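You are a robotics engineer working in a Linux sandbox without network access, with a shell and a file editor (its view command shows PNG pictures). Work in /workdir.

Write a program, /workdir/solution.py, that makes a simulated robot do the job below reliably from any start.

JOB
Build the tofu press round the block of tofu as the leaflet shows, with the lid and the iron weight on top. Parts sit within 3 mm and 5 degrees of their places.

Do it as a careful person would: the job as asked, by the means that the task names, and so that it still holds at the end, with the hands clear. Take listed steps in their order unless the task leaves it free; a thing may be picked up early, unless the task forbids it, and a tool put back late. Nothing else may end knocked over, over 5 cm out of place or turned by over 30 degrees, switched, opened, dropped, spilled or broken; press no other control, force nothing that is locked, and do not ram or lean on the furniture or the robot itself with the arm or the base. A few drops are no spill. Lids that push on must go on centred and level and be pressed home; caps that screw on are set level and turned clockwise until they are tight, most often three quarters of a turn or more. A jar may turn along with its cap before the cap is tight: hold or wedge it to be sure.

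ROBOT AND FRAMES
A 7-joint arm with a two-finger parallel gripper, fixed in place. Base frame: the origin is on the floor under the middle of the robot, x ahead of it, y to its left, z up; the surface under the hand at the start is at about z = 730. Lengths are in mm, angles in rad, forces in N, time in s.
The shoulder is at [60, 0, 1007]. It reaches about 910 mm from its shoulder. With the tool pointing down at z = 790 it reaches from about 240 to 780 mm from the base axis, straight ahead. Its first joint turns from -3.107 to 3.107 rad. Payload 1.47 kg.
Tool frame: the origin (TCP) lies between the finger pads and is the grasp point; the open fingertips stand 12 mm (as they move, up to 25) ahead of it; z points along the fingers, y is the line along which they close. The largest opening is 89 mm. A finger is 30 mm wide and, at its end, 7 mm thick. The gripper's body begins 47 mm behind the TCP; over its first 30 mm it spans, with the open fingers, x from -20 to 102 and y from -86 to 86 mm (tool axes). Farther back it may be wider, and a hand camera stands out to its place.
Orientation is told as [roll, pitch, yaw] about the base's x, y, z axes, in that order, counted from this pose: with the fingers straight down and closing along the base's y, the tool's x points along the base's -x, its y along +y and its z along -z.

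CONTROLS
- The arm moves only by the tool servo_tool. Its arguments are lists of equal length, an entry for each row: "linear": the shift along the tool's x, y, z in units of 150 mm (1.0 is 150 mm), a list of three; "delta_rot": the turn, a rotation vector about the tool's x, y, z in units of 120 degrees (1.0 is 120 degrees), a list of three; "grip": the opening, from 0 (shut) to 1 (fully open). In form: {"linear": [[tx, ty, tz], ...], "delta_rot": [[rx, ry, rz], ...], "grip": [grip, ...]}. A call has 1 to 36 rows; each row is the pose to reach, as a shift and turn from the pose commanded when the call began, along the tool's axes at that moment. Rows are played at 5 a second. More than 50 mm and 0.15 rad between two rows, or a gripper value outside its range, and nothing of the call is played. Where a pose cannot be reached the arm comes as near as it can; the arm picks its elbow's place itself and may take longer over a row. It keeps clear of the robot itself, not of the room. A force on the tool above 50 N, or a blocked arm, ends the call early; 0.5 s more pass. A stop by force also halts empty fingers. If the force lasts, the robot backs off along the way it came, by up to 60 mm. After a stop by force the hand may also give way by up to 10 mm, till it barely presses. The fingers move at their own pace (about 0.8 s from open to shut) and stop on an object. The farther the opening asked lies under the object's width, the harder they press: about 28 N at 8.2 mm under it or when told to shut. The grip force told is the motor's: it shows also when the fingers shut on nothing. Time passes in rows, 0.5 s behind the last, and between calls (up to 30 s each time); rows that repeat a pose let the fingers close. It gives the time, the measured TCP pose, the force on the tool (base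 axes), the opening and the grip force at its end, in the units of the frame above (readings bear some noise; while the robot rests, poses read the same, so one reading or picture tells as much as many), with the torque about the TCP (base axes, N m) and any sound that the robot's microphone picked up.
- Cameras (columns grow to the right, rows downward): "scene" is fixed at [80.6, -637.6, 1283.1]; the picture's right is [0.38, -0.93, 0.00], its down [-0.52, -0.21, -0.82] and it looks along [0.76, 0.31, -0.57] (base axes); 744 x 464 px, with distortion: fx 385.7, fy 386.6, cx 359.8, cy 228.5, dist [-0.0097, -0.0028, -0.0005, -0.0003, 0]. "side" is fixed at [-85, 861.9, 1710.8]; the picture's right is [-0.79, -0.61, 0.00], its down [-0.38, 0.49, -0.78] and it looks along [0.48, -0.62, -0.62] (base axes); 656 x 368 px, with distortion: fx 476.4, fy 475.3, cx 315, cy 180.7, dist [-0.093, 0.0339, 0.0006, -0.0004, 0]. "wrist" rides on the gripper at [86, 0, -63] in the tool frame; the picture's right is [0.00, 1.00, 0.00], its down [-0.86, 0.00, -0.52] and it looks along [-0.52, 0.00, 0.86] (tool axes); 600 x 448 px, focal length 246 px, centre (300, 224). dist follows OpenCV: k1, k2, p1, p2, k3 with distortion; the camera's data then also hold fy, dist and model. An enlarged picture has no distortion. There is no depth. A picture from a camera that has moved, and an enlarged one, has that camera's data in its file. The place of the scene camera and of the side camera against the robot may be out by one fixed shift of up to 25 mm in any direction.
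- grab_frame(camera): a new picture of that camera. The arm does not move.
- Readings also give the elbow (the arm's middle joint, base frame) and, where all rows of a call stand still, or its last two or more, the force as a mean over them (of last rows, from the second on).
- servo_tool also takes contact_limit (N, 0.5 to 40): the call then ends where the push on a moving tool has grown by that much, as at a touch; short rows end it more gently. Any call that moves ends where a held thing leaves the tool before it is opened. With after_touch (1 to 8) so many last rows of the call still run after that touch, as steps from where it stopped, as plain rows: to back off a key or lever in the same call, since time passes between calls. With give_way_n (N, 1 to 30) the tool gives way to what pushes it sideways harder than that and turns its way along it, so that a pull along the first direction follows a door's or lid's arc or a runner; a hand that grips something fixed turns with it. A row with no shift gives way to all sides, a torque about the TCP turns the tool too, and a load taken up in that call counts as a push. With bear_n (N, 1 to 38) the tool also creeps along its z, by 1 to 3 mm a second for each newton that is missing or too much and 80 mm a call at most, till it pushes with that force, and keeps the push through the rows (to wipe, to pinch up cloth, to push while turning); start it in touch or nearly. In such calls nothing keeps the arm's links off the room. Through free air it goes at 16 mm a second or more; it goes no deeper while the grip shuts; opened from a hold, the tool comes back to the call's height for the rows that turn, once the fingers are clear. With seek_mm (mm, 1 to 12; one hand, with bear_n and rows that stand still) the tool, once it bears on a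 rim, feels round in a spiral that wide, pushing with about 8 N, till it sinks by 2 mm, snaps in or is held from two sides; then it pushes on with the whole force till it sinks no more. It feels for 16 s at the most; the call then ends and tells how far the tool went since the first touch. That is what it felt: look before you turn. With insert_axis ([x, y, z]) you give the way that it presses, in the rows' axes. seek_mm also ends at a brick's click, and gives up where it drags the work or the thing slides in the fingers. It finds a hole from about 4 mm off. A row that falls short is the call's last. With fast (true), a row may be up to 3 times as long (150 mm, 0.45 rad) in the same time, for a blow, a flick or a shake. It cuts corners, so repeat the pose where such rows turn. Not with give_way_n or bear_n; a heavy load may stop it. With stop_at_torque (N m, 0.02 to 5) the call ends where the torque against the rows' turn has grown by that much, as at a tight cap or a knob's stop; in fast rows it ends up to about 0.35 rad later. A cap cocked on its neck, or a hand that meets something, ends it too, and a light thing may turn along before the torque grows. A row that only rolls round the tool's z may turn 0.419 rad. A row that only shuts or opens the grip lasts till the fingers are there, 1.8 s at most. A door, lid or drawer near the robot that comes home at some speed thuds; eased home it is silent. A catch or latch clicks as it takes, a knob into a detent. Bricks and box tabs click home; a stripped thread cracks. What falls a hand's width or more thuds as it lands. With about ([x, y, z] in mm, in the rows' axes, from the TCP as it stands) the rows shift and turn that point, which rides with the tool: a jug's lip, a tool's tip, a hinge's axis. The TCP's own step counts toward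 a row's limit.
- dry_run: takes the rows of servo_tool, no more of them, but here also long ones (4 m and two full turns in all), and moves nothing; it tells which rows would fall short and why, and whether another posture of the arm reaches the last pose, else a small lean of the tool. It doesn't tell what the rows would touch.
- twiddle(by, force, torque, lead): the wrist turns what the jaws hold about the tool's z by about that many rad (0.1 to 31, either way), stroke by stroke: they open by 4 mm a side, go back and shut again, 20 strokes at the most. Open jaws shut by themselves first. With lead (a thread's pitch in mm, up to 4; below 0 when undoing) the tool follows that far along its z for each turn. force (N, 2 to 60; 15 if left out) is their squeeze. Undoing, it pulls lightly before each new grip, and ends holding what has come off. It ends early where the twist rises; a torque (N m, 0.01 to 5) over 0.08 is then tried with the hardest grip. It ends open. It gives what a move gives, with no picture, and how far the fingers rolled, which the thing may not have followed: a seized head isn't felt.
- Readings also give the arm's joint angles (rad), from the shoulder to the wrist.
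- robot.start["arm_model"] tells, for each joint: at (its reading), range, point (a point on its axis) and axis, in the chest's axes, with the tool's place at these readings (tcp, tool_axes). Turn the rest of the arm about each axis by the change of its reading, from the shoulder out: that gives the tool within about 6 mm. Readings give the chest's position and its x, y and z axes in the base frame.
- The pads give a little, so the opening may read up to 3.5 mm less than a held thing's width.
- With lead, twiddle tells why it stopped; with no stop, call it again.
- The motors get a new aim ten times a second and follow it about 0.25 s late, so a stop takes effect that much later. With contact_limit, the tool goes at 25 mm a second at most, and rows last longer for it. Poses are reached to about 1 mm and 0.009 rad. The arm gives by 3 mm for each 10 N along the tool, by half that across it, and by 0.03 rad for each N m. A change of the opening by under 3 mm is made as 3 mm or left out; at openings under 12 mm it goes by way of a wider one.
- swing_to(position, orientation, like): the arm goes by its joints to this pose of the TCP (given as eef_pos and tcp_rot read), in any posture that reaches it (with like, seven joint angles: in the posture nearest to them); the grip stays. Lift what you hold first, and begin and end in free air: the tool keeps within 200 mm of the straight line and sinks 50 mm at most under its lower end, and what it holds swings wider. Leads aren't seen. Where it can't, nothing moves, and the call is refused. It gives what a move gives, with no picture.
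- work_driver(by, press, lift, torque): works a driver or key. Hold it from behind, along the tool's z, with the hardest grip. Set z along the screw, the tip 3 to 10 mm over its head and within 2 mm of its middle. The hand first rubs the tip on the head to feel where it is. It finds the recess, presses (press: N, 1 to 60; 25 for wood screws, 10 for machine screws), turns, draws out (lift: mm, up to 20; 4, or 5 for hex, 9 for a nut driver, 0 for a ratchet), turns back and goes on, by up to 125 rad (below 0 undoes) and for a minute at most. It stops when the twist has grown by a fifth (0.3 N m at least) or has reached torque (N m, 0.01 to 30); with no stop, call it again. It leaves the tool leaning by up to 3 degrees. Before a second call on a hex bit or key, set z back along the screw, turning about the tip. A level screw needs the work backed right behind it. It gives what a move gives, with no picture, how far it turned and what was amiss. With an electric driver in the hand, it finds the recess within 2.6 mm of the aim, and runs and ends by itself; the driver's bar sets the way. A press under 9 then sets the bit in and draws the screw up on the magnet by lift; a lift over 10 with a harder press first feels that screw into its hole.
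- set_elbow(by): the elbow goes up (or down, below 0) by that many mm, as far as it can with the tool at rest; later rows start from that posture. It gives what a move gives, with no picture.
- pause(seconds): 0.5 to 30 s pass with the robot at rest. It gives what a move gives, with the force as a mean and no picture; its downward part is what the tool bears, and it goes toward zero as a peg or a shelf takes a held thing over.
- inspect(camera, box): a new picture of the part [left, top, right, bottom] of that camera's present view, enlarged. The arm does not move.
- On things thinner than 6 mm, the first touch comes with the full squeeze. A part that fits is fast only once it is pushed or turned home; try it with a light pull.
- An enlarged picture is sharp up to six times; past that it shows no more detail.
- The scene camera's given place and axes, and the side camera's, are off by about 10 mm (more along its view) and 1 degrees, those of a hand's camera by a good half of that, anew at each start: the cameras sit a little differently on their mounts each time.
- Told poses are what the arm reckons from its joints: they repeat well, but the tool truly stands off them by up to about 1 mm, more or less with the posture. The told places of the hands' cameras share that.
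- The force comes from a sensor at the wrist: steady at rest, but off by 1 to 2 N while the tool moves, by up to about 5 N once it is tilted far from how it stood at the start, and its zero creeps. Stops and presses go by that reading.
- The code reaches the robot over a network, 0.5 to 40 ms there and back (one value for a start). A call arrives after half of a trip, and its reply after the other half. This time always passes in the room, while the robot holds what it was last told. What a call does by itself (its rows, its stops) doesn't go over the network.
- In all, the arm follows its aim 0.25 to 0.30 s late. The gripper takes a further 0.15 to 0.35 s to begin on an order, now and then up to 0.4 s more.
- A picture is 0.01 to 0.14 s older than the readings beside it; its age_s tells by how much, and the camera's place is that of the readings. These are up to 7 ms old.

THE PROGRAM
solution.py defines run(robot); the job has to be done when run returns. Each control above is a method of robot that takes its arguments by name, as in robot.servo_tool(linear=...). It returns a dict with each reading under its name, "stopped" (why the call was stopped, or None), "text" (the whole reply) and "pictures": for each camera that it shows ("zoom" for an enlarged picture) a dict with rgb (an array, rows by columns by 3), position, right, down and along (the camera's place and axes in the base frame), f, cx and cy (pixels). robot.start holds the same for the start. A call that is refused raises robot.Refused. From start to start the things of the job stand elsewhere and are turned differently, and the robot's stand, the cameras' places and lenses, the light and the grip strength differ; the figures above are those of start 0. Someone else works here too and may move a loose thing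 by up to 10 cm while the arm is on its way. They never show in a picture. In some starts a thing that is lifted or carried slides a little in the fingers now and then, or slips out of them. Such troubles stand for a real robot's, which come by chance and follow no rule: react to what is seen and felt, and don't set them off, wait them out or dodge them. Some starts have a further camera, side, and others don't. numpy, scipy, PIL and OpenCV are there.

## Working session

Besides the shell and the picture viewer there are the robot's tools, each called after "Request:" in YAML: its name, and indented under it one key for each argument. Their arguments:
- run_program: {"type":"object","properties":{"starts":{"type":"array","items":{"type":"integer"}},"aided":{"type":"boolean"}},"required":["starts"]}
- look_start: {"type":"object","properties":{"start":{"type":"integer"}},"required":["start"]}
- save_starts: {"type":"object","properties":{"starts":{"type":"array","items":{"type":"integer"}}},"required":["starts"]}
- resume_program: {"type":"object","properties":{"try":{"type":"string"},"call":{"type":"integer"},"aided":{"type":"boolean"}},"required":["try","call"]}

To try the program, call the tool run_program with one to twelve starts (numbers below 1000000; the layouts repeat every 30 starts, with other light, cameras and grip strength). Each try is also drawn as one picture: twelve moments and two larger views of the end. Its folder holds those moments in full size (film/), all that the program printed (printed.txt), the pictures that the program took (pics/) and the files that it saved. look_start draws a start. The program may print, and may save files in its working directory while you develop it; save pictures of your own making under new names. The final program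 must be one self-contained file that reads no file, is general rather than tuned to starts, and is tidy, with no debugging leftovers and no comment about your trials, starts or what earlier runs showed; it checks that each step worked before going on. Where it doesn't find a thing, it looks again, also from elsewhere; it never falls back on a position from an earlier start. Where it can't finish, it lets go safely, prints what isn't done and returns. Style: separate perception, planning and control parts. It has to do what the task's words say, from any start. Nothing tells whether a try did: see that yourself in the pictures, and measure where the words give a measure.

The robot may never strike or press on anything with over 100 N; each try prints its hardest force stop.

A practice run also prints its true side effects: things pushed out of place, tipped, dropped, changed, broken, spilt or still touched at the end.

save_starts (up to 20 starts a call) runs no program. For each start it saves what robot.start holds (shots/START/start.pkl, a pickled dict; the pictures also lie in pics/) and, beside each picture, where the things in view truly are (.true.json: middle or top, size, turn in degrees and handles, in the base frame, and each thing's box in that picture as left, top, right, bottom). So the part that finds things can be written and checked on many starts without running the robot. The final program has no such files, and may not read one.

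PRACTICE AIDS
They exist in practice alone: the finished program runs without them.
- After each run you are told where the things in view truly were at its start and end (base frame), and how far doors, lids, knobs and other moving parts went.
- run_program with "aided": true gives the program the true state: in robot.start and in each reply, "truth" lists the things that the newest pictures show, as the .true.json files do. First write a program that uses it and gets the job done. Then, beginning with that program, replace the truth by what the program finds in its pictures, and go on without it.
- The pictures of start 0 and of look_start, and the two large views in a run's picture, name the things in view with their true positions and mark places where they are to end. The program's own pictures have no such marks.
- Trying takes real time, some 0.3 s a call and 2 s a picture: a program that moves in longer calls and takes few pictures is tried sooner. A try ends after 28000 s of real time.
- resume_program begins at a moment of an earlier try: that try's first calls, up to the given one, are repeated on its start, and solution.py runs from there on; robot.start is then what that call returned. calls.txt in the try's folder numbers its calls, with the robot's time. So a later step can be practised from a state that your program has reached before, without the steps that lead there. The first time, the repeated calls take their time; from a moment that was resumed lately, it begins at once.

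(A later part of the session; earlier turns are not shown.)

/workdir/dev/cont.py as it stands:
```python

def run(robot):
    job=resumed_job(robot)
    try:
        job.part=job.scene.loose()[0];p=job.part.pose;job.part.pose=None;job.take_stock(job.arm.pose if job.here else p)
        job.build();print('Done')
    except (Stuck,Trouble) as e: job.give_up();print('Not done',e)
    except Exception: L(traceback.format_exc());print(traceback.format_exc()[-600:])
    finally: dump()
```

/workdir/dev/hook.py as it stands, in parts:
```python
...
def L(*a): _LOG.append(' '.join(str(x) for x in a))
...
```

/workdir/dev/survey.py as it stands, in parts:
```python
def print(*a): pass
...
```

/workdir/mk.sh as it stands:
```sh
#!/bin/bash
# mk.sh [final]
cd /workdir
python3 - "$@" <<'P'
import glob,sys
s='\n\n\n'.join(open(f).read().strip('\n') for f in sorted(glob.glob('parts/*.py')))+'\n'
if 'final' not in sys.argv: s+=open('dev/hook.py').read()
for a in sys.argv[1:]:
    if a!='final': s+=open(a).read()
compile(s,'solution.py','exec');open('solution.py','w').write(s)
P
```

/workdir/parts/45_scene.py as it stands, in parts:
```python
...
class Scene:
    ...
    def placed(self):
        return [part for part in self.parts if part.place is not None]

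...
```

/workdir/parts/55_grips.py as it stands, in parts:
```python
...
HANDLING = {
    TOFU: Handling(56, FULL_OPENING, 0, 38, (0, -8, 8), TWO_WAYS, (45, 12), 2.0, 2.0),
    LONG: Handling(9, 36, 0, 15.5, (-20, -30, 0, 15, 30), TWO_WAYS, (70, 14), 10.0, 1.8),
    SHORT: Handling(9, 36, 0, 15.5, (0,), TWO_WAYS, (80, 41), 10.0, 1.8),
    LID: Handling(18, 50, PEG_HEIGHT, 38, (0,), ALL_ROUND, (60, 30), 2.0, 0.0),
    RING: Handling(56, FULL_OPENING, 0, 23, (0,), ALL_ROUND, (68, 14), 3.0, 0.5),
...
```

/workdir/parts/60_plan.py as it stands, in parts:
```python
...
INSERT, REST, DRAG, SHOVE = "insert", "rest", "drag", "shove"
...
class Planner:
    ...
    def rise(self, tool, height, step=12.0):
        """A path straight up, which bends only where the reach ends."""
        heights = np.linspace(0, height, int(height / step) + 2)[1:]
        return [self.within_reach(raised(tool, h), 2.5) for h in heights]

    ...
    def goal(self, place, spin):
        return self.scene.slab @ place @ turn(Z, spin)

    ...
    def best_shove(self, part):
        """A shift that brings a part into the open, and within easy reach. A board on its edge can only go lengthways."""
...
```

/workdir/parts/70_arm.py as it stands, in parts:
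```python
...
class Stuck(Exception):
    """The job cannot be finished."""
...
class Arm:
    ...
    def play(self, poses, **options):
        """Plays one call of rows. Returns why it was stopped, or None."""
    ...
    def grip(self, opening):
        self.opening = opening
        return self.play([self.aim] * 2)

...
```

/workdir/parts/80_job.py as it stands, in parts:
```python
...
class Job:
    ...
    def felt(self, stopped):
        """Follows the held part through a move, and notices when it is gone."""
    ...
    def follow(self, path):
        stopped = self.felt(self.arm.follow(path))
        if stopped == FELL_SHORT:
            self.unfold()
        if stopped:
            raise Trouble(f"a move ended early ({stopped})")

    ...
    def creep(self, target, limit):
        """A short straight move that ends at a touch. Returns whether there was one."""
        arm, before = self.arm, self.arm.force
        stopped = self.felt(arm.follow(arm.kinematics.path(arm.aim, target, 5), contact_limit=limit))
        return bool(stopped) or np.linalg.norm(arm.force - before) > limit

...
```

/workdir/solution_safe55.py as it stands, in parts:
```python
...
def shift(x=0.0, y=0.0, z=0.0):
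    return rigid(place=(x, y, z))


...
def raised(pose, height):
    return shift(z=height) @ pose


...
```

Request:
resume_program:
  try: "054_start120"
  call: 161
  aided: true

```text
start 120: the program ran to its end; ended at 580 s after 191 calls; force stops 0; side effects: none; picture: runs/057_start120/film.png
truly, at the start (base frame, mm): grooved stone slab middle [660.0, 30.0, 743.0], turned 66.0 degrees; firm tofu block middle [387.0, 31.0, 754.0], turned -17.0 degrees; long mould board middle [658.0, 294.0, 777.0], turned -121.0 degrees; short mould board middle [569.0, 347.0, 773.0], turned -121.0 degrees; long mould board middle [703.0, 268.0, 777.0], turned -121.0 degrees; short mould board middle [613.0, 320.0, 773.0], turned -121.0 degrees; pressing lid middle [682.0, -251.0, 765.0], turned -84.0 degrees; iron ring weight middle [601.0, -315.0, 745.0], turned 179.0 degrees; blue tofu plate middle [555.0, -190.0, 734.0], turned -90.0 degrees; board holder middle [636.0, 307.0, 740.0], turned -121.0 degrees
truly, at the end (base frame, mm): grooved stone slab middle [660.0, 30.0, 743.0], turned 66.0 degrees; firm tofu block middle [660.0, 30.0, 780.0], turned 66.0 degrees; long mould board middle [693.0, 15.0, 787.0], turned -114.0 degrees; short mould board middle [633.0, -27.0, 791.0], turned -23.0 degrees; long mould board middle [626.0, 44.0, 787.0], turned -114.0 degrees; short mould board middle [685.0, 87.0, 791.0], turned 156.0 degrees; pressing lid middle [660.0, 30.0, 839.0], turned -114.0 degrees; iron ring weight middle [660.0, 31.0, 831.0], turned -168.0 degrees; leaflet middle [926.0, -17.0, 863.0], turned -90.0 degrees; blue tofu plate middle [555.0, -190.0, 734.0], turned -90.0 degrees; board holder middle [636.0, 307.0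, 740.0], turned -121.0 degrees
Done
```

Request:
resume_program:
  try: "054_start107"
  call: 126
  aided: true

```text
start 107: the program ran to its end; ended at 699 s after 281 calls; force stops 0; side effects: none; picture: runs/058_start107/film.png
truly, at the start (base frame, mm): grooved stone slab middle [505.0, 27.0, 743.0], turned 10.0 degrees; firm tofu block middle [336.0, -229.0, 759.0], turned -161.0 degrees; long mould board middle [698.0, 251.0, 777.0], turned -114.0 degrees; short mould board middle [604.0, 294.0, 773.0], turned -114.0 degrees; long mould board middle [746.0, 230.0, 777.0], turned -114.0 degrees; short mould board middle [651.0, 273.0, 773.0], turned -114.0 degrees; pressing lid middle [735.0, -188.0, 765.0], turned 176.0 degrees; iron ring weight middle [813.0, -351.0, 745.0], turned -90.0 degrees; blue tofu plate middle [425.0, -187.0, 734.0], turned -84.0 degrees
truly, at the end (base frame, mm): grooved stone slab middle [505.0, 27.0, 743.0], turned 10.0 degrees; firm tofu block middle [506.0, 27.0, 780.0], turned -170.0 degrees; long mould board middle [512.0, -9.0, 787.0], turned -171.0 degrees; short mould board middle [568.0, 38.0, 791.0], turned 99.0 degrees; long mould board middle [499.0, 63.0, 787.0], turned 9.0 degrees; short mould board middle [444.0, 17.0, 791.0], turned 100.0 degrees; pressing lid middle [506.0, 27.0, 839.0], turned -170.0 degrees; iron ring weight middle [506.0, 28.0, 831.0], turned -125.0 degrees; blue tofu plate middle [425.0, -187.0, 734.0], turned -84.0 degrees; board holder middle [678.0, 261.0, 740.0], turned -114.0 degrees
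Done
```

```bash
cd /workdir && grep -n "SNAP\|Trouble in\|^> take \|^> shove\|^> give\|TRUTH\|^> set_down\|^> insert" runs/056_start121/log.txt | cut -c1-230; cat sm
```

```text
4:   TRUTH long mould board [584.0, 463.0, 777.0] -61.0 tilt 8
5:   TRUTH short mould board [489.0, 411.0, 773.0] -61.0 tilt 0
149:SNAP 9
155:> take long board rest w9.0 grasp (-55.54 0.00 16.00 | 0.00 -30.00 0.00)(0.00 0.00 0.00 | 0.00 0.00 0.00) spare 5 [588.69 464.88 816.57] yaw 118.33 tilt 7.71
165:   TRUTH long mould board [546.0, 445.0, 782.0] -62.0 tilt 24
166:   TRUTH long mould board [569.0, 451.0, 889.0] -62.0 tilt 8
168:> set_down long board
170:   TRUTH long mould board [363.0, -321.0, 859.0] 1.0 tilt 0
173:   TRUTH long mould board [363.0, -320.0, 800.0] 1.0 tilt 0
181:SNAP 38
183:   TRUTH long mould board [362.0, -321.0, 769.0] 2.0 tilt 0
188:> take long board insert w9.0 grasp (-20.00 0.00 9.32 | 0.00 0.00 0.00)(0.00 0.00 0.00 | 0.00 0.00 0.00) spare 185 [360.00 -320.00 808.83] yaw 180.00 tilt 0.00
334:SNAP 63
340:> take long board insert w9.0 grasp (20.00 -0.00 9.32 | 0.00 0.00 180.00)(0.00 0.00 0.00 | 0.00 0.00 0.00) spare 187 [361.44 -321.77 807.98] yaw 1.85 tilt 0.03
369:SNAP 88
375:> take long board insert w9.0 grasp (20.00 -0.00 9.32 | 0.00 0.00 180.00)(0.00 0.00 0.00 | 0.00 0.00 0.00) spare 188 [363.05 -321.55 807.76] yaw 2.17 tilt 0.02
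385:   TRUTH long mould board [365.0, -321.0, 888.0] 3.0 tilt 0
387:> insert long board
389:   TRUTH long mould board [501.0, 128.0, 876.0] 71.0 tilt 4
392:   TRUTH long mould board [502.0, 128.0, 851.0] 71.0 tilt 4
397:   TRUTH long mould board [501.0, 127.0, 857.0] 71.0 tilt 0
401:   TRUTH long mould board [501.0, 126.0, 801.0] 71.0 tilt 0
407:   TRUTH long mould board [502.0, 126.0, 787.0] 71.0 tilt 0
419:SNAP 128
425:> take long board rest w17.6 grasp (-76.20 22.20 -17.50 | -69.28 69.28 69.28)(0.00 0.00 0.00 | 0.00 0.00 0.00) spare 214 [579.01 461.85 803.28] yaw 118.29 tilt 45.65
428:! Trouble in take the long board is not where it was
614:SNAP 145
623:> take long board insert w9.0 grasp (12.48 -0.00 9.39 | -83.11 0.00 159.66)(0.00 4.09 0.13 | -3.00 0.00 0.00) spare 16 [558.94 450.86 816.21] yaw 118.22 tilt 24.57
632:   TRUTH long mould board [544.0, 444.0, 889.0] -62.0 tilt 21
634:> insert long board
636:   TRUTH long mould board [432.0, 148.0, 882.0] -109.0 tilt 0
639:   TRUTH long mould board [432.0, 149.0, 859.0] -109.0 tilt 0
646:   TRUTH long mould board [431.0, 149.0, 805.0] -109.0 tilt 1
652:   TRUTH long mould board [432.0, 150.0, 790.0] -109.0 tilt 2
664:SNAP 187
670:> take short board insert w9.0 grasp (0.00 0.00 9.32 | 0.00 0.00 0.00)(0.00 0.00 0.00 | 0.00 0.00 0.00) spare 179 [441.48 385.15 807.09] yaw -61.94 tilt 0.01
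680:   TRUTH short mould board [442.0, 385.0, 884.0] -62.0 tilt 1
682:> insert short board
684:   TRUTH short mould board [487.0, 198.0, 898.0] 162.0 tilt 0
687:   TRUTH short mould board [487.0, 197.0, 872.0] 161.0 tilt 0
691:   TRUTH short mould board [487.0, 198.0, 833.0] 161.0 tilt 0
697:   TRUTH short mould board [488.0, 198.0, 791.0] 161.0 tilt 0
709:SNAP 223
715:> take short board insert w9.0 grasp (0.00 0.00 9.32 | 0.00 0.00 0.00)(0.00 0.00 0.00 | 0.00 0.00 0.00) spare 130 [487.08 409.83 807.38] yaw -62.01 tilt 0.01
725:   TRUTH short mould board [488.0, 410.0, 884.0] -62.0 tilt 1
727:> insert short board
729:   TRUTH short mould board [447.0, 78.0, 897.0] 161.0 tilt 0
732:   TRUTH short mould board [447.0, 78.0, 873.0] 161.0 tilt 0
736:   TRUTH short mould board [447.0, 78.0, 833.0] 161.0 tilt 0
742:   TRUTH short mould board [447.0, 78.0, 791.0] 161.0 tilt 0
754:SNAP 259
760:> take lid insert w18.0 grasp (0.00 0.00 45.00 | 0.00 0.00 0.00)(0.00 0.00 0.00 | 0.00 0.00 0.00) spare 19 [748.78 -154.48 742.53] yaw 134.61 tilt 0.05
765:   TRUTH pressing lid [816.0, -225.0, 765.0] 136.0 tilt 0
768:! Trouble in take the lid is not where it was
794:SNAP 279
800:> take lid insert w18.0 grasp (1.92 1.11 47.94 | -5.24 19.54 29.69)(0.00 0.00 0.00 | 0.00 0.00 0.00) spare 20 [813.88 -225.26 743.58] yaw 135.80 tilt 0.03
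837:SNAP 304
843:> take lid insert w18.0 grasp (1.92 1.11 47.94 | -5.24 19.54 29.69)(0.00 0.00 0.00 | 0.00 0.00 0.00) spare 21 [812.32 -227.27 742.86] yaw 129.86 tilt 0.02
853:   TRUTH pressing lid [814.0, -226.0, 884.0] 130.0 tilt 0
856:> insert lid
858:   TRUTH pressing lid [466.0, 137.0, 925.0] -109.0 tilt 0
861:   TRUTH pressing lid [466.0, 137.0, 900.0] -109.0 tilt 0
866:   TRUTH pressing lid [467.0, 137.0, 870.0] -109.0 tilt 0
879:   TRUTH pressing lid [467.0, 137.0, 839.0] -109.0 tilt 0
884:SNAP 337
888:> take ring weight insert w56.0 grasp (0.00 0.00 -1.42 | -0.00 -0.00 -150.00)(0.00 0.00 0.00 | 0.00 0.00 0.00) spare 102 [656.29 181.08 757.27] yaw -11.58 tilt 0.01
898:   TRUTH iron ring weight [657.0, 184.0, 865.0] -49.0 tilt 0
900:> insert ring weight
902:   TRUTH iron ring weight [467.0, 137.0, 923.0] -91.0 tilt 1
905:   TRUTH iron ring weight [467.0, 137.0, 899.0] -91.0 tilt 1
909:   TRUTH iron ring weight [467.0, 137.0, 844.0] -93.0 tilt 0
924:   TRUTH iron ring weight [467.0, 138.0, 831.0] -93.0 tilt 0
#!/bin/bash
# sm RUN... : short summary
for r in "$@"; do echo "== $r"; grep -E "^> (take|nudge_tofu|seat|take_stock|unfold|survey|views_round|set_down|drag|give_up)|^!|HOME|bear_n|left the tool|sound|Traceback|Error|^real" /workdir/runs/$r/log.txt | sed -E 's/\(0.00 0.00 0.00 \| 0.00 0.00 0.00\)//; s/ servo rows / r/; s/ err .*//; s/ yaw .*//; s/\.([0-9])[0-9]/.\1/g' | awk '/^> seat/{n++;next} /^!/{t=$0; sub(/^! Trouble in [a-z_]* /,"",t); if(t==l)next; l=t; print; next} {l=""} /HOME (adopt|inspect_press) .* True/&&!V{next} {print}' V=$V | cut -c1-150; done
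```

```bash
cd /workdir && sed -n '188,203p;340,356p;800,816p' runs/056_start121/log.txt | cut -c1-260; sed -n '203,334p' runs/056_start121/log.txt | grep -v "search\|leaning_f\|astray" | cut -c1-150 | head -40
```

```text
> take long board insert w9.0 grasp (-20.00 0.00 9.32 | 0.00 0.00 0.00)(0.00 0.00 0.00 | 0.00 0.00 0.00) spare 185 [360.00 -320.00 808.83] yaw 180.00 tilt 0.00
   #42 servo rows 18  t320.4 pos [ 380.2 -319.9  937.7] F [ 0.   0.2 -1. ] w 36.0 gf 0.1   err (-0.18 0.11 0.64 | 0.14 -0.05 0.19)
  fit212 track long board sc 0.87 n 151 [360.64 -320.88 807.97] yaw -178.78 tilt 0.31 d (-0.64 0.88 -0.86 | -0.30 0.07 1.22) true [362.0, -321.0, 769.0] 2.0 top 808.0
  fit213 track long board sc 0.87 n 151 [360.66 -320.85 807.98] yaw -178.76 tilt 0.05 d (-0.66 0.85 -0.85 | -0.00 0.05 1.24) true [362.0, -321.0, 769.0] 2.0 top 808.0
   #45 servo rows 5  t323.3 pos [ 381.1 -320.4  866.7] F [-0.2  0.2 -0.8] w 36.0 gf 0.1   err (0.09 0.18 0.79 | 0.14 -0.22 0.28)
  fit214 track long board sc 0.84 n 151 [360.68 -320.77 807.96] yaw -178.74 tilt 0.40 d (-0.02 -0.08 -0.02 | -0.40 0.01 0.02) true [362.0, -321.0, 769.0] 2.0 top 808.0
  fit215 track long board sc 0.83 n 155 [360.68 -320.77 807.91] yaw -178.71 tilt 0.04 d (-0.02 -0.08 -0.08 | 0.00 0.04 0.05) true [362.0, -321.0, 769.0] 2.0 top 808.0
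   #48 servo rows 12 {'contact_limit': 3.0} t327.6 pos [ 381.6 -320.1  817.5] F [-0.1  0.3 -0.7] w 36.0 gf 0.0   err (0.53 -0.05 -0.10 | 0.13 -0.20 -0.25)
   #49 servo rows 2  t329.2 pos [ 381.6 -320.1  817.6] F [-0.3  0.3 -0.7] w 9.2 gf 27.8   err (0.40 -0.03 -0.17 | 0.10 -0.15 -0.07)
   #50 servo rows 10  t330.6 pos [ 381.2 -320.1  869.4] F [-0.2  0.3 -0.9] w 0.0 gf 21.7 stopped in row 5: the held thing left the tool; the commanded pose is now the measured one  err (0.01 -0.01 67.01 | -0.01 0.08 -0.02)
> recover long board
> draw_back long board
   #52 servo rows 2  t333.4 pos [ 381.2 -320.1  869.4] F [-0.1  0.4 -0.9] w 20.8 gf 0.0   err (-0.00 0.00 0.00 | 0.00 -0.00 -0.11)
   #53 servo rows 11 {'contact_limit': 10.0} t336.1 pos [ 381.  -320.   909.4] F [-0.1  0.2 -1.1] w 20.8 gf 0.0   err (-0.15 -0.12 -0.00 | -0.00 -0.00 0.00)
> take_stock long board
> views_round long board
> take long board insert w9.0 grasp (20.00 -0.00 9.32 | 0.00 0.00 180.00)(0.00 0.00 0.00 | 0.00 0.00 0.00) spare 187 [361.44 -321.77 807.98] yaw 1.85 tilt 0.03
   #67 servo rows 19  t376.2 pos [ 382.1 -320.8  937.3] F [ 0.1  0.3 -0.8] w 36.0 gf 0.1   err (0.37 -0.22 0.17 | 0.02 0.09 0.25)
  fit350 track long board sc 0.86 n 152 [361.76 -321.55 807.90] yaw 1.91 tilt 0.13 d (0.33 0.21 -0.08 | 0.05 -0.10 0.06) true [363.0, -322.0, 769.0] 2.0 top 808.0
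  fit351 track long board sc 0.86 n 151 [361.69 -321.54 807.61] yaw 1.86 tilt 0.10 d (0.26 0.22 -0.37 | 0.02 -0.09 0.01) true [363.0, -322.0, 769.0] 2.0 top 808.0
   #70 servo rows 5  t379.2 pos [ 381.7 -321.1  867.1] F [ 0.   0.3 -0.8] w 36.0 gf 0.0   err (-0.30 0.26 0.06 | 0.11 0.02 0.26)
  fit352 track long board sc 0.88 n 148 [361.40 -321.53 807.53] yaw 1.86 tilt 1.24 d (-0.29 0.02 -0.08 | 1.21 0.14 0.00) true [363.0, -322.0, 769.0] 2.0 top 808.0
  fit353 track long board sc 0.84 n 155 [361.40 -321.52 807.59] yaw 1.87 tilt 0.03 d (-0.29 0.03 -0.03 | 0.02 0.02 0.01) true [363.0, -322.0, 769.0] 2.0 top 808.0
   #73 servo rows 13 {'contact_limit': 3.0} t383.6 pos [ 381.2 -320.6  816.4] F [ 0.1  0.2 -0.6] w 36.0 gf 0.2   err (-0.62 -0.43 0.67 | -0.30 -0.12 -0.02)
   #74 servo rows 2  t385.2 pos [ 381.2 -321.3  816.9] F [ 0.4  0.1 -0.6] w 8.8 gf 27.6   err (-0.49 0.37 -0.01 | -0.05 0.02 -0.02)
   #75 servo rows 10  t386.4 pos [ 381.6 -321.   863.2] F [ 0.1  0.5 -0.8] w 0.0 gf 22.5 stopped in row 4: the held thing left the tool; the commanded pose is now the measured one  err (0.02 1.56 73.13 | -0.05 0.02 -0.02)
> recover long board
> draw_back long board
   #77 servo rows 2  t389.2 pos [ 381.6 -321.1  863. ] F [ 0.2  0.3 -0.7] w 20.8 gf 0.1   err (-0.00 0.10 0.20 | -0.00 0.00 0.00)
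   #78 servo rows 10 {'contact_limit': 10.0} t391.8 pos [ 381.1 -321.3  903.1] F [ 0.2  0.2 -0.8] w 20.8 gf 0.0   err (-0.55 -0.49 0.10 | -0.00 0.00 0.00)
> take_stock long board
> views_round long board
   #79 servo rows 4  t393.1 pos [ 381.4 -321.2  951.4] F [ 0.1  0.2 -0.8] w 20.8 gf 0.1   err (-0.11 -0.46 -0.27 | -0.00 0.00 0.00)
> take lid insert w18.0 grasp (1.92 1.11 47.94 | -5.24 19.54 29.69)(0.00 0.00 0.00 | 0.00 0.00 0.00) spare 20 [813.88 -225.26 743.58] yaw 135.80 tilt 0.03
   #283 servo rows 20  t734.1 pos [ 773.4 -214.2  904.7] F [-0.2  0.2 -0.8] w 50.0 gf 0.1   err (0.76 -0.52 -0.02 | -0.11 -0.06 0.09)
  fit736 track lid sc 0.90 n 105 [814.96 -224.91 741.76] yaw 135.94 tilt 0.07 d (-0.53 -1.00 -1.82 | 0.03 -0.06 0.13) true [816.0, -225.0, 765.0] 136.0 top 800.0
  fit737 track lid sc 0.90 n 105 [814.95 -224.91 741.80] yaw 135.95 tilt 0.02 d (-0.53 -1.00 -1.79 | 0.01 -0.02 0.14) true [816.0, -225.0, 765.0] 136.0 top 800.0
   #286 servo rows 5  t737.0 pos [ 797.3 -219.5  837. ] F [ 0.1  0.3 -0.9] w 50.0 gf 0.1   err (0.25 -0.79 -0.02 | 0.06 -0.15 -0.17)
  fit738 track lid sc 0.88 n 105 [814.86 -224.89 741.89] yaw 135.93 tilt 0.39 d (0.08 0.05 0.09 | 0.33 -0.17 -0.02) true [816.0, -225.0, 765.0] 136.0 top 800.0
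  fit739 track lid sc 0.88 n 104 [814.84 -224.86 742.07] yaw 135.93 tilt 0.08 d (0.12 0.04 0.28 | 0.07 -0.01 -0.01) true [816.0, -225.0, 765.0] 136.0 top 800.0
   #289 servo rows 12 {'contact_limit': 3.0} t741.3 pos [ 813.9 -223.6  790.5] F [-0.3  0.2 -1.1] w 50.0 gf 0.1   err (0.39 -0.77 -0.19 | 0.11 -0.13 -0.16)
   #290 servo rows 2  t743.1 pos [ 813.9 -223.7  790.5] F [-0.3  0.2 -0.9] w 17.6 gf 27.9   err (0.32 -0.48 -0.14 | 0.08 -0.10 -0.12)
   #291 servo rows 10  t745.1 pos [ 813.5 -223.4  876.9] F [-0.2  0.5 -1.2] w 0.0 gf 20.2 stopped in row 8: the held thing left the tool; the commanded pose is now the measured one  err (-11.16 -0.70 30.17 | 0.10 -0.10 -0.17)
> recover lid
> draw_back lid
   #293 servo rows 2  t747.9 pos [ 813.5 -223.7  876.5] F [-0.2  0.  -0.8] w 30.0 gf 0.1   err (-0.07 0.29 0.40 | -0.04 0.00 0.11)
   #294 servo rows 10 {'contact_limit': 10.0} t750.5 pos [ 799.8 -220.5  914.9] F [-0.4  0.1 -0.8] w 30.0 gf 0.0   err (-0.28 0.46 -0.49 | -0.04 0.00 0.11)
> take_stock lid
> views_round lid
   #295 servo rows 4  t751.9 pos [ 799.7 -220.4  951. ] F [-0.3  0.1 -0.8] w 30.0 gf 0.1   err (-0.32 0.27 -0.41 | -0.03 0.00 0.08)
> views_round long board
   #54 servo rows 4  t337.5 pos [ 381.  -319.8  951.1] F [ 0.   0.3 -1. ] w 20.8 gf 0.0   err (-0.11 -0.29 -0.11 | -0.00 -0.00 0.00)
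   #55 servo rows 22  t342.7 pos [ 354.2 -331.1 1033.6] F [ 0.   0.3 -1. ] w 14.0 gf 0.0   err (0.25 0.04 0.37 | 0.18 0.24 -0.08)
   #58 servo rows 15  t347.5 pos [ 370.1 -328.7 1033.8] F [ 0.1  0.3 -0.9] w 14.0 gf 0.2   err (0.32 -0.22 0.17 | 0.21 0.06 0.11)
   #61 servo rows 15  t352.4 pos [ 370.  -313.2 1034.4] F [-0.1  0.3 -0.7] w 14.0 gf 0.1   err (-0.19 -0.03 -0.42 | 0.17 0.08 -0.29)
  fit216 track long board sc 0.26 n 600 [362.60 -319.80 854.73] yaw -178.19 tilt 4.78 d (-2.28 -0.93 -4.90 | -4.59 -1.96 0.50) 
  fit217 track long board sc 0.24 n 617 [361.30 -317.08 865.62] yaw -178.11 tilt 0.13 d (-1.06 -3.67 5.99 | -0.13 -0.02 0.65) 
  fit218 track long board sc 0.24 n 114 [496.59 126.12 825.32] yaw 70.40 tilt 8.64 d (-0.63 3.30 -1.02 | -8.37 -2.10 -1.13) 
  fit219 track long board sc 0.18 n 125 [496.48 124.03 826.32] yaw 74.58 tilt 0.01 d (-2.65 2.73 -0.02 | -0.01 -0.01 3.22) 
  fit220 track long board sc 0.17 n 166 [433.73 140.97 824.06] yaw 71.80 tilt 1.37 d (-6.64 -5.40 -2.28 | 0.63 -1.22 0.44) 
  fit221 track long board sc 0.18 n 165 [433.93 138.10 825.56] yaw 72.06 tilt 0.02 d (-9.30 -6.50 -0.78 | 0.01 -0.02 0.69) 
  fit345 track long board sc 0.70 n 583 [361.41 -321.76 807.93] yaw 1.85 tilt 0.15 d (-0.04 0.02 -0.15 | -0.01 -0.13 0.01) 
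  fit346 track long board sc 0.70 n 583 [361.44 -321.77 807.98] yaw 1.85 tilt 0.03 d (-0.02 0.01 -0.10 | 0.01 -0.03 0.00) 
SNAP 63
```

```bash
cd /workdir && cat > dev/drop2.py <<'P'

# ---- development only: forced drops while lifting or lining up
_rng=np.random.default_rng()
_KS=[('tofu',0),('long board',1),('long board',2),('short board',3),('short board',4),('lid',5),('ring weight',6)]
_DROPS={}
for _k in _rng.choice(7,2,replace=False,p=[.08,.2,.16,.2,.16,.1,.1]): _DROPS[_KS[_k]]=('lift',_rng.uniform(25,110)) if 1<=_k<=4 and _rng.random()<.65 else ('line',int(_rng.integers(2)))
def _drop(self,key,how,path=None):
    print('FORCED DROP',key,how);L('! FORCED DROP',key,how);_DROPS.pop(key)
    o=self.arm.opening;self.arm.opening=min(88,self.grip.width+14);self.arm.play(path or [self.arm.aim]*2);self.arm.play([self.arm.aim]*2);self.arm.grip(o)
    self.felt(None)
_lift=Job.lift
def _lift2(self):
    key=(self.part.name,len(self.scene.placed()));how=_DROPS.get(key)
    if how and how[0]=='lift' and self.purpose==INSERT:
        self.rise(how[1]);self.follow([shift(*_rng.normal(0,2.5,2))@self.arm.aim]);_drop(self,key,how)
    return _lift(self)
Job.lift=_lift2
_line=Job.line_up
def _line2(self,choice,height):
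    key=(self.part.name,len(self.scene.placed()));how=_DROPS.get(key)
    if how and how[0]=='line' and height==HANDLING[self.part.shape].hovers[how[1]]:
        self.creep(raised(self.planner.goal(*choice),height+5)@self.grasp,3.0);_drop(self,key,how)
    return _line(self,choice,height)
Job.line_up=_line2
P
cat > dev/force_shove.py <<'P'

_plan=Planner.plan;_cnt=[0]
def _plan2(self,part):
    _cnt[0]+=1
    return (1000+self.best_shove(part)[0],None,SHOVE) if _cnt[0]<=2 else _plan(self,part)
Planner.plan=_plan2
_chk=Job.check
def _chk2(self,part):
    _chk(self,part)
    if len(self.scene.placed())>=3: raise Stuck('enough')
Job.check=_chk2
P
./mk.sh dev/res_state.py dev/cont.py dev/force_shove.py
```

```text
(no output)
```

Request:
resume_program:
  try: "054_start121"
  call: 116
  aided: true

```text
start 121: the program ran to its end; ended at 549 s after 168 calls; force stops 0; side effects: none; picture: runs/059_start121/film.png
truly, at the start (base frame, mm): grooved stone slab middle [467.0, 138.0, 743.0], turned -108.0 degrees; firm tofu block middle [441.0, -81.0, 762.0], turned 147.0 degrees; long mould board middle [535.0, 436.0, 777.0], turned -61.0 degrees; short mould board middle [443.0, 386.0, 773.0], turned -61.0 degrees; long mould board middle [580.0, 461.0, 777.0], turned -61.0 degrees; short mould board middle [489.0, 411.0, 773.0], turned -61.0 degrees; pressing lid middle [751.0, -153.0, 765.0], turned 135.0 degrees; iron ring weight middle [657.0, 183.0, 745.0], turned -49.0 degrees; blue tofu plate middle [498.0, -111.0, 734.0], turned -87.0 degrees
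truly, at the end (base frame, mm): grooved stone slab middle [467.0, 138.0, 743.0], turned -108.0 degrees; firm tofu block middle [467.0, 138.0, 780.0], turned -108.0 degrees; long mould board middle [501.0, 126.0, 787.0], turned -108.0 degrees; short mould board middle [443.0, 386.0, 773.0], turned -61.0 degrees; long mould board middle [432.0, 150.0, 787.0], turned 72.0 degrees; short mould board middle [489.0, 411.0, 773.0], turned -61.0 degrees; pressing lid middle [751.0, -153.0, 765.0], turned 135.0 degrees; iron ring weight middle [657.0, 183.0, 745.0], turned -49.0 degrees; board holder middle [511.0, 423.0, 740.0], turned -61.0 degrees; blue tofu plate middle [499.0, -111.0, 734.0], turned -87.0 degrees
Trying again: the long board slipped out of the fingers.
Not done enough
```

```bash
cd /workdir && grep -n "SNAP\|Trouble in\|^> take \|^> shove\|^> rub\|bear_n\|^> give\|TRUTH\|^> set_down\|^> insert" runs/059_start121/log.txt | cut -c1-230; ./mk.sh dev/drop2.py
```

```text
4:   TRUTH long mould board [584.0, 463.0, 777.0] -61.0 tilt 8
5:   TRUTH short mould board [489.0, 411.0, 773.0] -61.0 tilt 0
150:SNAP 9
156:> shove long board
157:> rub long board
347:SNAP 25
353:> take long board rest w17.6 grasp (-76.20 24.42 -20.85 | -76.58 76.58 64.26)(0.00 0.00 0.00 | 0.00 0.00 0.00) spare 217 [579.37 461.98 802.73] yaw 118.39 tilt 46.10
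373:   TRUTH long mould board [573.0, 456.0, 789.0] -62.0 tilt 17
550:SNAP 53
559:> take long board rest w17.6 grasp (76.20 25.48 -13.93 | -35.18 -35.18 -84.92)(0.00 0.00 0.00 | 0.00 0.00 0.00) spare 133 [581.95 459.50 824.56] yaw 117.43 tilt 17.09
572:   TRUTH long mould board [574.0, 455.0, 886.0] -62.0 tilt 16
575:> set_down long board
578:   TRUTH long mould board [362.0, -320.0, 857.0] 90.0 tilt 0
581:   TRUTH long mould board [360.0, -320.0, 799.0] 89.0 tilt 0
590:SNAP 86
593:   TRUTH long mould board [363.0, -318.0, 769.0] 91.0 tilt 0
598:> take long board insert w9.0 grasp (20.00 -0.00 9.32 | 0.00 0.00 180.00)(0.00 0.00 0.00 | 0.00 0.00 0.00) spare 184 [360.00 -320.00 808.83] yaw -90.00 tilt 0.00
608:   TRUTH long mould board [363.0, -318.0, 889.0] 91.0 tilt 1
610:> insert long board
613:   TRUTH long mould board [502.0, 128.0, 879.0] -108.0 tilt 2
616:   TRUTH long mould board [502.0, 128.0, 854.0] -108.0 tilt 2
624:   TRUTH long mould board [501.0, 127.0, 801.0] -108.0 tilt 0
630:   TRUTH long mould board [501.0, 126.0, 787.0] -108.0 tilt 0
642:SNAP 128
648:> take long board insert w9.0 grasp (-20.00 0.00 9.32 | 0.00 0.00 0.00)(0.00 6.82 0.10 | -5.00 0.00 0.00) spare 16 [587.93 465.15 815.34] yaw 118.28 tilt 7.88
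656:   TRUTH long mould board [569.0, 451.0, 887.0] -61.0 tilt 3
658:> insert long board
660:   TRUTH long mould board [432.0, 150.0, 883.0] 71.0 tilt 0
663:   TRUTH long mould board [431.0, 149.0, 858.0] 71.0 tilt 0
667:   TRUTH long mould board [432.0, 150.0, 803.0] 72.0 tilt 0
673:   TRUTH long mould board [432.0, 150.0, 787.0] 72.0 tilt 0
685:> give_up long board
```

Request:
run_program:
  starts: [124,125,126,127,128,129,130,131,132,133]
  aided: true

```text
start 124: the program ran to its end; ended at 665 s after 420 calls; force stops 0; side effects: none; picture: runs/060_start124/film.png
truly, at the start (base frame, mm): grooved stone slab middle [580.0, 90.0, 743.0], turned -90.0 degrees; firm tofu block middle [377.0, -43.0, 754.0], turned -30.0 degrees; long mould board middle [561.0, 328.0, 777.0], turned -76.0 degrees; short mould board middle [460.0, 303.0, 773.0], turned -76.0 degrees; long mould board middle [612.0, 341.0, 777.0], turned -76.0 degrees; short mould board middle [511.0, 316.0, 773.0], turned -76.0 degrees; pressing lid middle [742.0, 116.0, 765.0], turned -62.0 degrees; iron ring weight middle [737.0, -301.0, 745.0], turned 43.0 degrees; board holder middle [536.0, 322.0, 740.0], turned -76.0 degrees
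truly, at the end (base frame, mm): grooved stone slab middle [580.0, 90.0, 743.0], turned -90.0 degrees; firm tofu block middle [580.0, 90.0, 780.0], turned 90.0 degrees; long mould board middle [616.0, 90.0, 787.0], turned -90.0 degrees; short mould board middle [579.0, 27.0, 791.0], turned 0.0 degrees; long mould board middle [543.0, 90.0, 787.0], turned -90.0 degrees; short mould board middle [580.0, 152.0, 791.0], turned -180.0 degrees; pressing lid middle [580.0, 90.0, 839.0], turned -90.0 degrees; iron ring weight middle [581.0, 90.0, 831.0], turned 70.0 degrees; blue tofu plate middle [555.0, -140.0, 734.0], turned -90.0 degrees; board holder middle [539.0, 322.0, 740.0], turned -76.0 degrees; leaflet middle [919.0, 10.0, 863.0], turned -91.0 degrees
Trying again: the tofu is not where it was.
FORCED DROP ('tofu', 0) ('line', 1)
FORCED DROP ('short board', 3) ('lift', 86.38638775792455)
Trying again: the short board slipped out of the fingers.
Trying again: the lid slipped out of the fingers.
Done: the press is built, with the lid and the weight on top.

start 125: the program ran to its end; ended at 837 s after 482 calls; force stops 0; side effects: none; picture: runs/060_start125/film.png
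truly, at the start (base frame, mm): grooved stone slab middle [397.0, -15.0, 743.0], turned 120.0 degrees; firm tofu block middle [839.0, -363.0, 754.0], turned 124.0 degrees; long mould board middle [678.0, 247.0, 777.0], turned -106.0 degrees; short mould board middle [578.0, 277.0, 773.0], turned -106.0 degrees; long mould board middle [728.0, 233.0, 777.0], turned -106.0 degrees; short mould board middle [628.0, 262.0, 773.0], turned -106.0 degrees; pressing lid middle [745.0, -133.0, 765.0], turned -139.0 degrees; iron ring weight middle [607.0, 1.0, 745.0], turned 65.0 degrees; blue tofu plate middle [555.0, -240.0, 734.0], turned -90.0 degrees
truly, at the end (base frame, mm): grooved stone slab middle [397.0, -15.0, 743.0], turned 120.0 degrees; firm tofu block middle [398.0, -14.0, 780.0], turned 120.0 degrees; long mould board middle [430.0, 3.0, 787.0], turned 120.0 degrees; short mould board middle [429.0, -70.0, 791.0], turned -150.0 degrees; long mould board middle [366.0, -33.0, 787.0], turned -60.0 degrees; short mould board middle [367.0, 39.0, 791.0], turned 29.0 degrees; pressing lid middle [397.0, -15.0, 839.0], turned -60.0 degrees; iron ring weight middle [397.0, -15.0, 831.0], turned 91.0 degrees; blue tofu plate middle [555.0, -240.0, 734.0], turned -90.0 degrees; board holder middle [652.0, 255.0, 740.0], turned -106.0 degrees
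FORCED DROP ('short board', 4) ('lift', 59.457270959917004)
Trying again: the short board slipped out of the fingers.
Trying again: the short board is not where it was.
FORCED DROP ('ring weight', 6) ('line', 0)
Trying again: the ring weight slipped out of the fingers.
Trying again: the ring weight does not sit in its place.
Done: the press is built, with the lid and the weight on top.

start 126: the program ran to its end; ended at 431 s after 248 calls; force stops 0; side effects: none; picture: runs/060_start126/film.png
truly, at the start (base frame, mm): grooved stone slab middle [513.0, -2.0, 743.0], turned 2.0 degrees; firm tofu block middle [498.0, -279.0, 760.0], turned -70.0 degrees; long mould board middle [690.0, 224.0, 777.0], turned -91.0 degrees; short mould board middle [586.0, 227.0, 773.0], turned -91.0 degrees; long mould board middle [742.0, 223.0, 777.0], turned -91.0 degrees; short mould board middle [638.0, 226.0, 773.0], turned -91.0 degrees; pressing lid middle [732.0, -29.0, 765.0], turned 87.0 degrees; iron ring weight middle [742.0, -256.0, 745.0], turned -83.0 degrees; board holder middle [664.0, 225.0, 740.0], turned -91.0 degrees
truly, at the end (base frame, mm): grooved stone slab middle [513.0, -2.0, 743.0], turned 2.0 degrees; firm tofu block middle [513.0, -2.0, 780.0], turned 2.0 degrees; long mould board middle [512.0, 34.0, 787.0], turned -178.0 degrees; short mould board middle [586.0, 227.0, 773.0], turned -91.0 degrees; long mould board middle [706.0, 223.0, 754.0], turned -91.0 degrees; short mould board middle [638.0, 226.0, 773.0], turned -91.0 degrees; pressing lid middle [732.0, -29.0, 765.0], turned 87.0 degrees; iron ring weight middle [742.0, -256.0, 745.0], turned -83.0 degrees; board holder middle [664.0, 225.0, 740.0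], turned -91.0 degrees; leaflet middle [921.0, -48.0, 863.0], turned -83.0 degrees
FORCED DROP ('tofu', 0) ('line', 0)
Trying again: the tofu slipped out of the fingers.
Trying again: the long board slipped out of the fingers.
Trying again: the long board slipped out of the fingers.
Trying again: the long board slipped out of the fingers.
Not done, because there is no place to set the long board down. Not in place: long board, short board, short board, lid, ring weight

start 127: the program ran to its end; ended at 1223 s after 774 calls; force stops 0; side effects: none; picture: runs/060_start127/film.png
truly, at the start (base frame, mm): grooved stone slab middle [549.0, 39.0, 743.0], turned -76.0 degrees; firm tofu block middle [709.0, 92.0, 754.0], turned 87.0 degrees; long mould board middle [511.0, 326.0, 777.0], turned -69.0 degrees; short mould board middle [414.0, 288.0, 773.0], turned -69.0 degrees; long mould board middle [560.0, 345.0, 777.0], turned -69.0 degrees; short mould board middle [463.0, 307.0, 773.0], turned -69.0 degrees; pressing lid middle [718.0, -100.0, 765.0], turned 130.0 degrees; iron ring weight middle [814.0, -256.0, 745.0], turned 171.0 degrees; blue tofu plate middle [555.0, -190.0, 734.0], turned -90.0 degrees; board holder middle [487.0, 316.0, 740.0], turned -69.0 degrees
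truly, at the end (base frame, mm): grooved stone slab middle [549.0, 39.0, 743.0], turned -76.0 degrees; firm tofu block middle [549.0, 39.0, 780.0], turned -76.0 degrees; long mould board middle [585.0, 48.0, 787.0], turned 104.0 degrees; short mould board middle [534.0, 100.0, 791.0], turned -166.0 degrees; long mould board middle [514.0, 30.0, 787.0], turned 104.0 degrees; short mould board middle [565.0, -22.0, 791.0], turned -165.0 degrees; pressing lid middle [549.0, 39.0, 839.0], turned 103.0 degrees; iron ring weight middle [549.0, 39.0, 831.0], turned -170.0 degrees; blue tofu plate middle [555.0, -190.0, 734.0], turned -90.0 degrees; board holder middle [486.0, 316.0, 740.0], turned -69.0 degrees; leaflet middle [927.0, 57.0, 863.0], turned -95.0 degrees
FORCED DROP ('long board', 1) ('lift', 39.89446660444382)
Trying again: the long board slipped out of the fingers.
Trying again: the long board slipped out of the fingers.
Trying again: the long board slipped out of the fingers.
FORCED DROP ('short board', 3) ('lift', 89.32597888861538)
Trying again: the short board slipped out of the fingers.
Trying again: a move ended early (it fell short).
Trying again: a move ended early (it fell short).
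Trying again: a move ended early (it fell short).
Trying again: a move ended early (it fell short).
Trying again: the short board slipped out of the fingers.
Trying again: the short board slipped out of the fingers.
Done: the press is built, with the lid and the weight on top.

start 128: the program ran to its end; ended at 513 s after 320 calls; force stops 0; side effects: none; picture: runs/060_start128/film.png
truly, at the start (base frame, mm): grooved stone slab middle [671.0, 121.0, 743.0], turned -168.0 degrees; firm tofu block middle [549.0, -258.0, 758.0], turned -11.0 degrees; long mould board middle [573.0, 320.0, 777.0], turned -89.0 degrees; short mould board middle [469.0, 318.0, 773.0], turned -89.0 degrees; long mould board middle [625.0, 320.0, 777.0], turned -89.0 degrees; short mould board middle [521.0, 319.0, 773.0], turned -89.0 degrees; pressing lid middle [475.0, 142.0, 765.0], turned 34.0 degrees; iron ring weight middle [687.0, -292.0, 745.0], turned 56.0 degrees; board holder middle [547.0, 319.0, 740.0], turned -89.0 degrees
truly, at the end (base frame, mm): grooved stone slab middle [671.0, 121.0, 743.0], turned -168.0 degrees; firm tofu block middle [672.0, 121.0, 780.0], turned 12.0 degrees; long mould board middle [680.0, 85.0, 787.0], turned -168.0 degrees; short mould board middle [733.0, 134.0, 791.0], turned 102.0 degrees; long mould board middle [664.0, 157.0, 787.0], turned -168.0 degrees; short mould board middle [611.0, 108.0, 791.0], turned 102.0 degrees; pressing lid middle [672.0, 121.0, 839.0], turned 13.0 degrees; iron ring weight middle [672.0, 121.0, 831.0], turned 8.0 degrees; leaflet middle [934.0, 24.0, 863.0], turned -92.0 degrees; board holder middle [547.0, 319.0, 740.0], turned -89.0 degrees; blue tofu plate middle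 [555.0, -140.0, 734.0], turned -90.0 degrees
FORCED DROP ('long board', 2) ('line', 0)
Trying again: the long board slipped out of the fingers.
FORCED DROP ('short board', 3) ('line', 0)
Trying again: the short board slipped out of the fingers.
Done: the press is built, with the lid and the weight on top.

start 129: the program ran to its end; ended at 578 s after 356 calls; force stops 0; side effects: none; picture: runs/060_start129/film.png
truly, at the start (base frame, mm): grooved stone slab middle [551.0, 76.0, 743.0], turned -88.0 degrees; firm tofu block middle [434.0, -103.0, 759.0], turned -39.0 degrees; long mould board middle [542.0, 305.0, 777.0], turned -84.0 degrees; short mould board middle [439.0, 294.0, 773.0], turned -84.0 degrees; long mould board middle [594.0, 310.0, 777.0], turned -84.0 degrees; short mould board middle [491.0, 300.0, 773.0], turned -84.0 degrees; pressing lid middle [725.0, -76.0, 765.0], turned -146.0 degrees; iron ring weight middle [684.0, -316.0, 745.0], turned 134.0 degrees; blue tofu plate middle [506.0, -192.0, 734.0], turned -105.0 degrees; board holder middle [517.0, 302.0, 740.0], turned -84.0 degrees
truly, at the end (base frame, mm): grooved stone slab middle [551.0, 76.0, 743.0], turned -88.0 degrees; firm tofu block middle [552.0, 76.0, 780.0], turned 93.0 degrees; long mould board middle [587.0, 78.0, 787.0], turned -88.0 degrees; short mould board middle [549.0, 139.0, 791.0], turned -178.0 degrees; long mould board middle [514.0, 75.0, 787.0], turned -88.0 degrees; short mould board middle [553.0, 14.0, 791.0], turned -178.0 degrees; pressing lid middle [551.0, 76.0, 839.0], turned -87.0 degrees; iron ring weight middle [551.0, 76.0, 831.0], turned 154.0 degrees; board holder middle [514.0, 302.0, 740.0], turned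 -84.0 degrees; blue tofu plate middle [506.0, -192.0, 734.0], turned -105.0 degrees; leaflet middle [974.0, 129.0, 863.0], turned -97.0 degrees
FORCED DROP ('tofu', 0) ('line', 1)
FORCED DROP ('long board', 1) ('lift', 77.42494320384367)
Trying again: the long board slipped out of the fingers.
Trying again: the ring weight slipped out of the fingers.
Done: the press is built, with the lid and the weight on top.

start 130: the program ran to its end; ended at 729 s after 437 calls; force stops 0; side effects: none; picture: runs/060_start130/film.png
truly, at the start (base frame, mm): grooved stone slab middle [540.0, 57.0, 743.0], turned 101.0 degrees; firm tofu block middle [736.0, 165.0, 754.0], turned 9.0 degrees; long mould board middle [548.0, 326.0, 777.0], turned -111.0 degrees; short mould board middle [451.0, 364.0, 773.0], turned -111.0 degrees; long mould board middle [597.0, 307.0, 777.0], turned -111.0 degrees; short mould board middle [500.0, 345.0, 773.0], turned -111.0 degrees; pressing lid middle [732.0, -81.0, 765.0], turned 138.0 degrees; iron ring weight middle [349.0, -49.0, 745.0], turned 89.0 degrees; board holder middle [524.0, 336.0, 740.0], turned -111.0 degrees
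truly, at the end (base frame, mm): grooved stone slab middle [540.0, 57.0, 743.0], turned 101.0 degrees; firm tofu block middle [541.0, 57.0, 780.0], turned -80.0 degrees; long mould board middle [576.0, 64.0, 787.0], turned 101.0 degrees; short mould board middle [528.0, 118.0, 791.0], turned -169.0 degrees; long mould board middle [504.0, 50.0, 787.0], turned -79.0 degrees; short mould board middle [551.0, -4.0, 791.0], turned -169.0 degrees; pressing lid middle [540.0, 57.0, 839.0], turned 100.0 degrees; iron ring weight middle [540.0, 57.0, 831.0], turned 115.0 degrees; blue tofu plate middle [555.0, -190.0, 734.0], turned -90.0 degrees; board holder middle [524.0, 336.0, 740.0], turned -111.0 degrees; leaflet middle [953.0, 61.0, 863.0], turned -91.0 degrees
FORCED DROP ('short board', 3) ('lift', 58.888918150138736)
Trying again: the short board slipped out of the fingers.
Trying again: the short board is not between the fingers.
Trying again: the short board is not where it was.
Trying again: the lid is not where it was.
FORCED DROP ('ring weight', 6) ('line', 1)
Done: the press is built, with the lid and the weight on top.

start 131: the program ran to its end; ended at 833 s after 485 calls; force stops 0; side effects: none; picture: runs/060_start131/film.png
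truly, at the start (base frame, mm): grooved stone slab middle [626.0, 92.0, 743.0], turned 118.0 degrees; firm tofu block middle [511.0, -214.0, 763.0], turned 94.0 degrees; long mould board middle [636.0, 381.0, 777.0], turned -57.0 degrees; short mould board middle [549.0, 324.0, 773.0], turned -57.0 degrees; long mould board middle [679.0, 409.0, 777.0], turned -57.0 degrees; short mould board middle [592.0, 352.0, 773.0], turned -57.0 degrees; pressing lid middle [715.0, -134.0, 765.0], turned -109.0 degrees; iron ring weight middle [511.0, -378.0, 745.0], turned 34.0 degrees; board holder middle [614.0, 367.0, 740.0], turned -57.0 degrees
truly, at the end (base frame, mm): grooved stone slab middle [626.0, 92.0, 743.0], turned 118.0 degrees; firm tofu block middle [627.0, 92.0, 780.0], turned 118.0 degrees; long mould board middle [658.0, 109.0, 787.0], turned 118.0 degrees; short mould board middle [597.0, 147.0, 791.0], turned 28.0 degrees; long mould board middle [594.0, 75.0, 787.0], turned -62.0 degrees; short mould board middle [656.0, 37.0, 791.0], turned 29.0 degrees; pressing lid middle [626.0, 92.0, 839.0], turned -63.0 degrees; iron ring weight middle [627.0, 92.0, 831.0], turned 96.0 degrees; leaflet middle [919.0, 207.0, 863.0], turned -83.0 degrees; blue tofu plate middle [519.0, -168.0, 734.0], turned -96.0 degrees; board holder middle [615.0, 368.0, 740.0], turned -57.0 degrees
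FORCED DROP ('long board', 1) ('lift', 92.69658490435452)
Trying again: the long board slipped out of the fingers.
FORCED DROP ('short board', 4) ('lift', 25.629087629844587)
Trying again: the short board slipped out of the fingers.
Done: the press is built, with the lid and the weight on top.

start 132: the program ran to its end; ended at 980 s after 537 calls; force stops 0; side effects: none; picture: runs/060_start132/film.png
truly, at the start (base frame, mm): grooved stone slab middle [670.0, 34.0, 743.0], turned -6.0 degrees; firm tofu block middle [525.0, -252.0, 759.0], turned 89.0 degrees; long mould board middle [689.0, 245.0, 777.0], turned -79.0 degrees; short mould board middle [587.0, 225.0, 773.0], turned -79.0 degrees; long mould board middle [741.0, 254.0, 777.0], turned -79.0 degrees; short mould board middle [638.0, 235.0, 773.0], turned -79.0 degrees; pressing lid middle [740.0, -202.0, 765.0], turned 10.0 degrees; iron ring weight middle [353.0, -25.0, 745.0], turned 148.0 degrees; blue tofu plate middle [603.0, -239.0, 734.0], turned -92.0 degrees; board holder middle [664.0, 240.0, 740.0], turned -79.0 degrees
truly, at the end (base frame, mm): grooved stone slab middle [670.0, 34.0, 743.0], turned -6.0 degrees; firm tofu block middle [670.0, 34.0, 780.0], turned 174.0 degrees; long mould board middle [665.0, -3.0, 787.0], turned -6.0 degrees; short mould board middle [606.0, 40.0, 791.0], turned 84.0 degrees; long mould board middle [673.0, 70.0, 787.0], turned -6.0 degrees; short mould board middle [732.0, 27.0, 791.0], turned -96.0 degrees; pressing lid middle [670.0, 33.0, 839.0], turned -6.0 degrees; iron ring weight middle [670.0, 33.0, 831.0], turned -87.0 degrees; leaflet middle [943.0, 58.0, 863.0], turned -91.0 degrees; board holder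 middle [639.0, 235.0, 740.0], turned -79.0 degrees; blue tofu plate middle [603.0, -239.0, 734.0], turned -92.0 degrees
FORCED DROP ('long board', 1) ('lift', 104.44989274313576)
Trying again: the long board slipped out of the fingers.
Trying again: the short board is not where it was.
FORCED DROP ('short board', 4) ('lift', 84.50173628247632)
Trying again: the short board slipped out of the fingers.
Done: the press is built, with the lid and the weight on top.

start 133: the program ran to its end; ended at 653 s after 399 calls; force stops 0; side effects: none; picture: runs/060_start133/film.png
truly, at the start (base frame, mm): grooved stone slab middle [574.0, 1.0, 743.0], turned 104.0 degrees; firm tofu block middle [493.0, -263.0, 760.0], turned 154.0 degrees; long mould board middle [621.0, 275.0, 777.0], turned -114.0 degrees; short mould board middle [526.0, 318.0, 773.0], turned -114.0 degrees; long mould board middle [668.0, 254.0, 777.0], turned -114.0 degrees; short mould board middle [573.0, 297.0, 773.0], turned -114.0 degrees; pressing lid middle [747.0, -110.0, 765.0], turned 62.0 degrees; iron ring weight middle [745.0, -303.0, 745.0], turned -85.0 degrees; blue tofu plate middle [585.0, -270.0, 734.0], turned -77.0 degrees
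truly, at the end (base frame, mm): grooved stone slab middle [574.0, 1.0, 743.0], turned 104.0 degrees; firm tofu block middle [574.0, 1.0, 780.0], turned 103.0 degrees; long mould board middle [610.0, 10.0, 787.0], turned 104.0 degrees; short mould board middle [589.0, -60.0, 791.0], turned -166.0 degrees; long mould board middle [539.0, -8.0, 787.0], turned 104.0 degrees; short mould board middle [560.0, 62.0, 791.0], turned -166.0 degrees; pressing lid middle [574.0, 1.0, 839.0], turned 103.0 degrees; iron ring weight middle [574.0, 1.0, 831.0], turned -53.0 degrees; blue tofu plate middle [585.0, -270.0, 734.0], turned -77.0 degrees; board holder middle [597.0, 286.0, 740.0], turned -114.0 degrees; leaflet middle [942.0, 41.0, 863.0], turned -93.0 degrees
Trying again: the tofu is not where it was.
FORCED DROP ('long board', 1) ('lift', 56.21519807396515)
Trying again: the long board slipped out of the fingers.
FORCED DROP ('long board', 2) ('lift', 35.53079367047808)
Trying again: the long board slipped out of the fingers.
Done: the press is built, with the lid and the weight on top.
```

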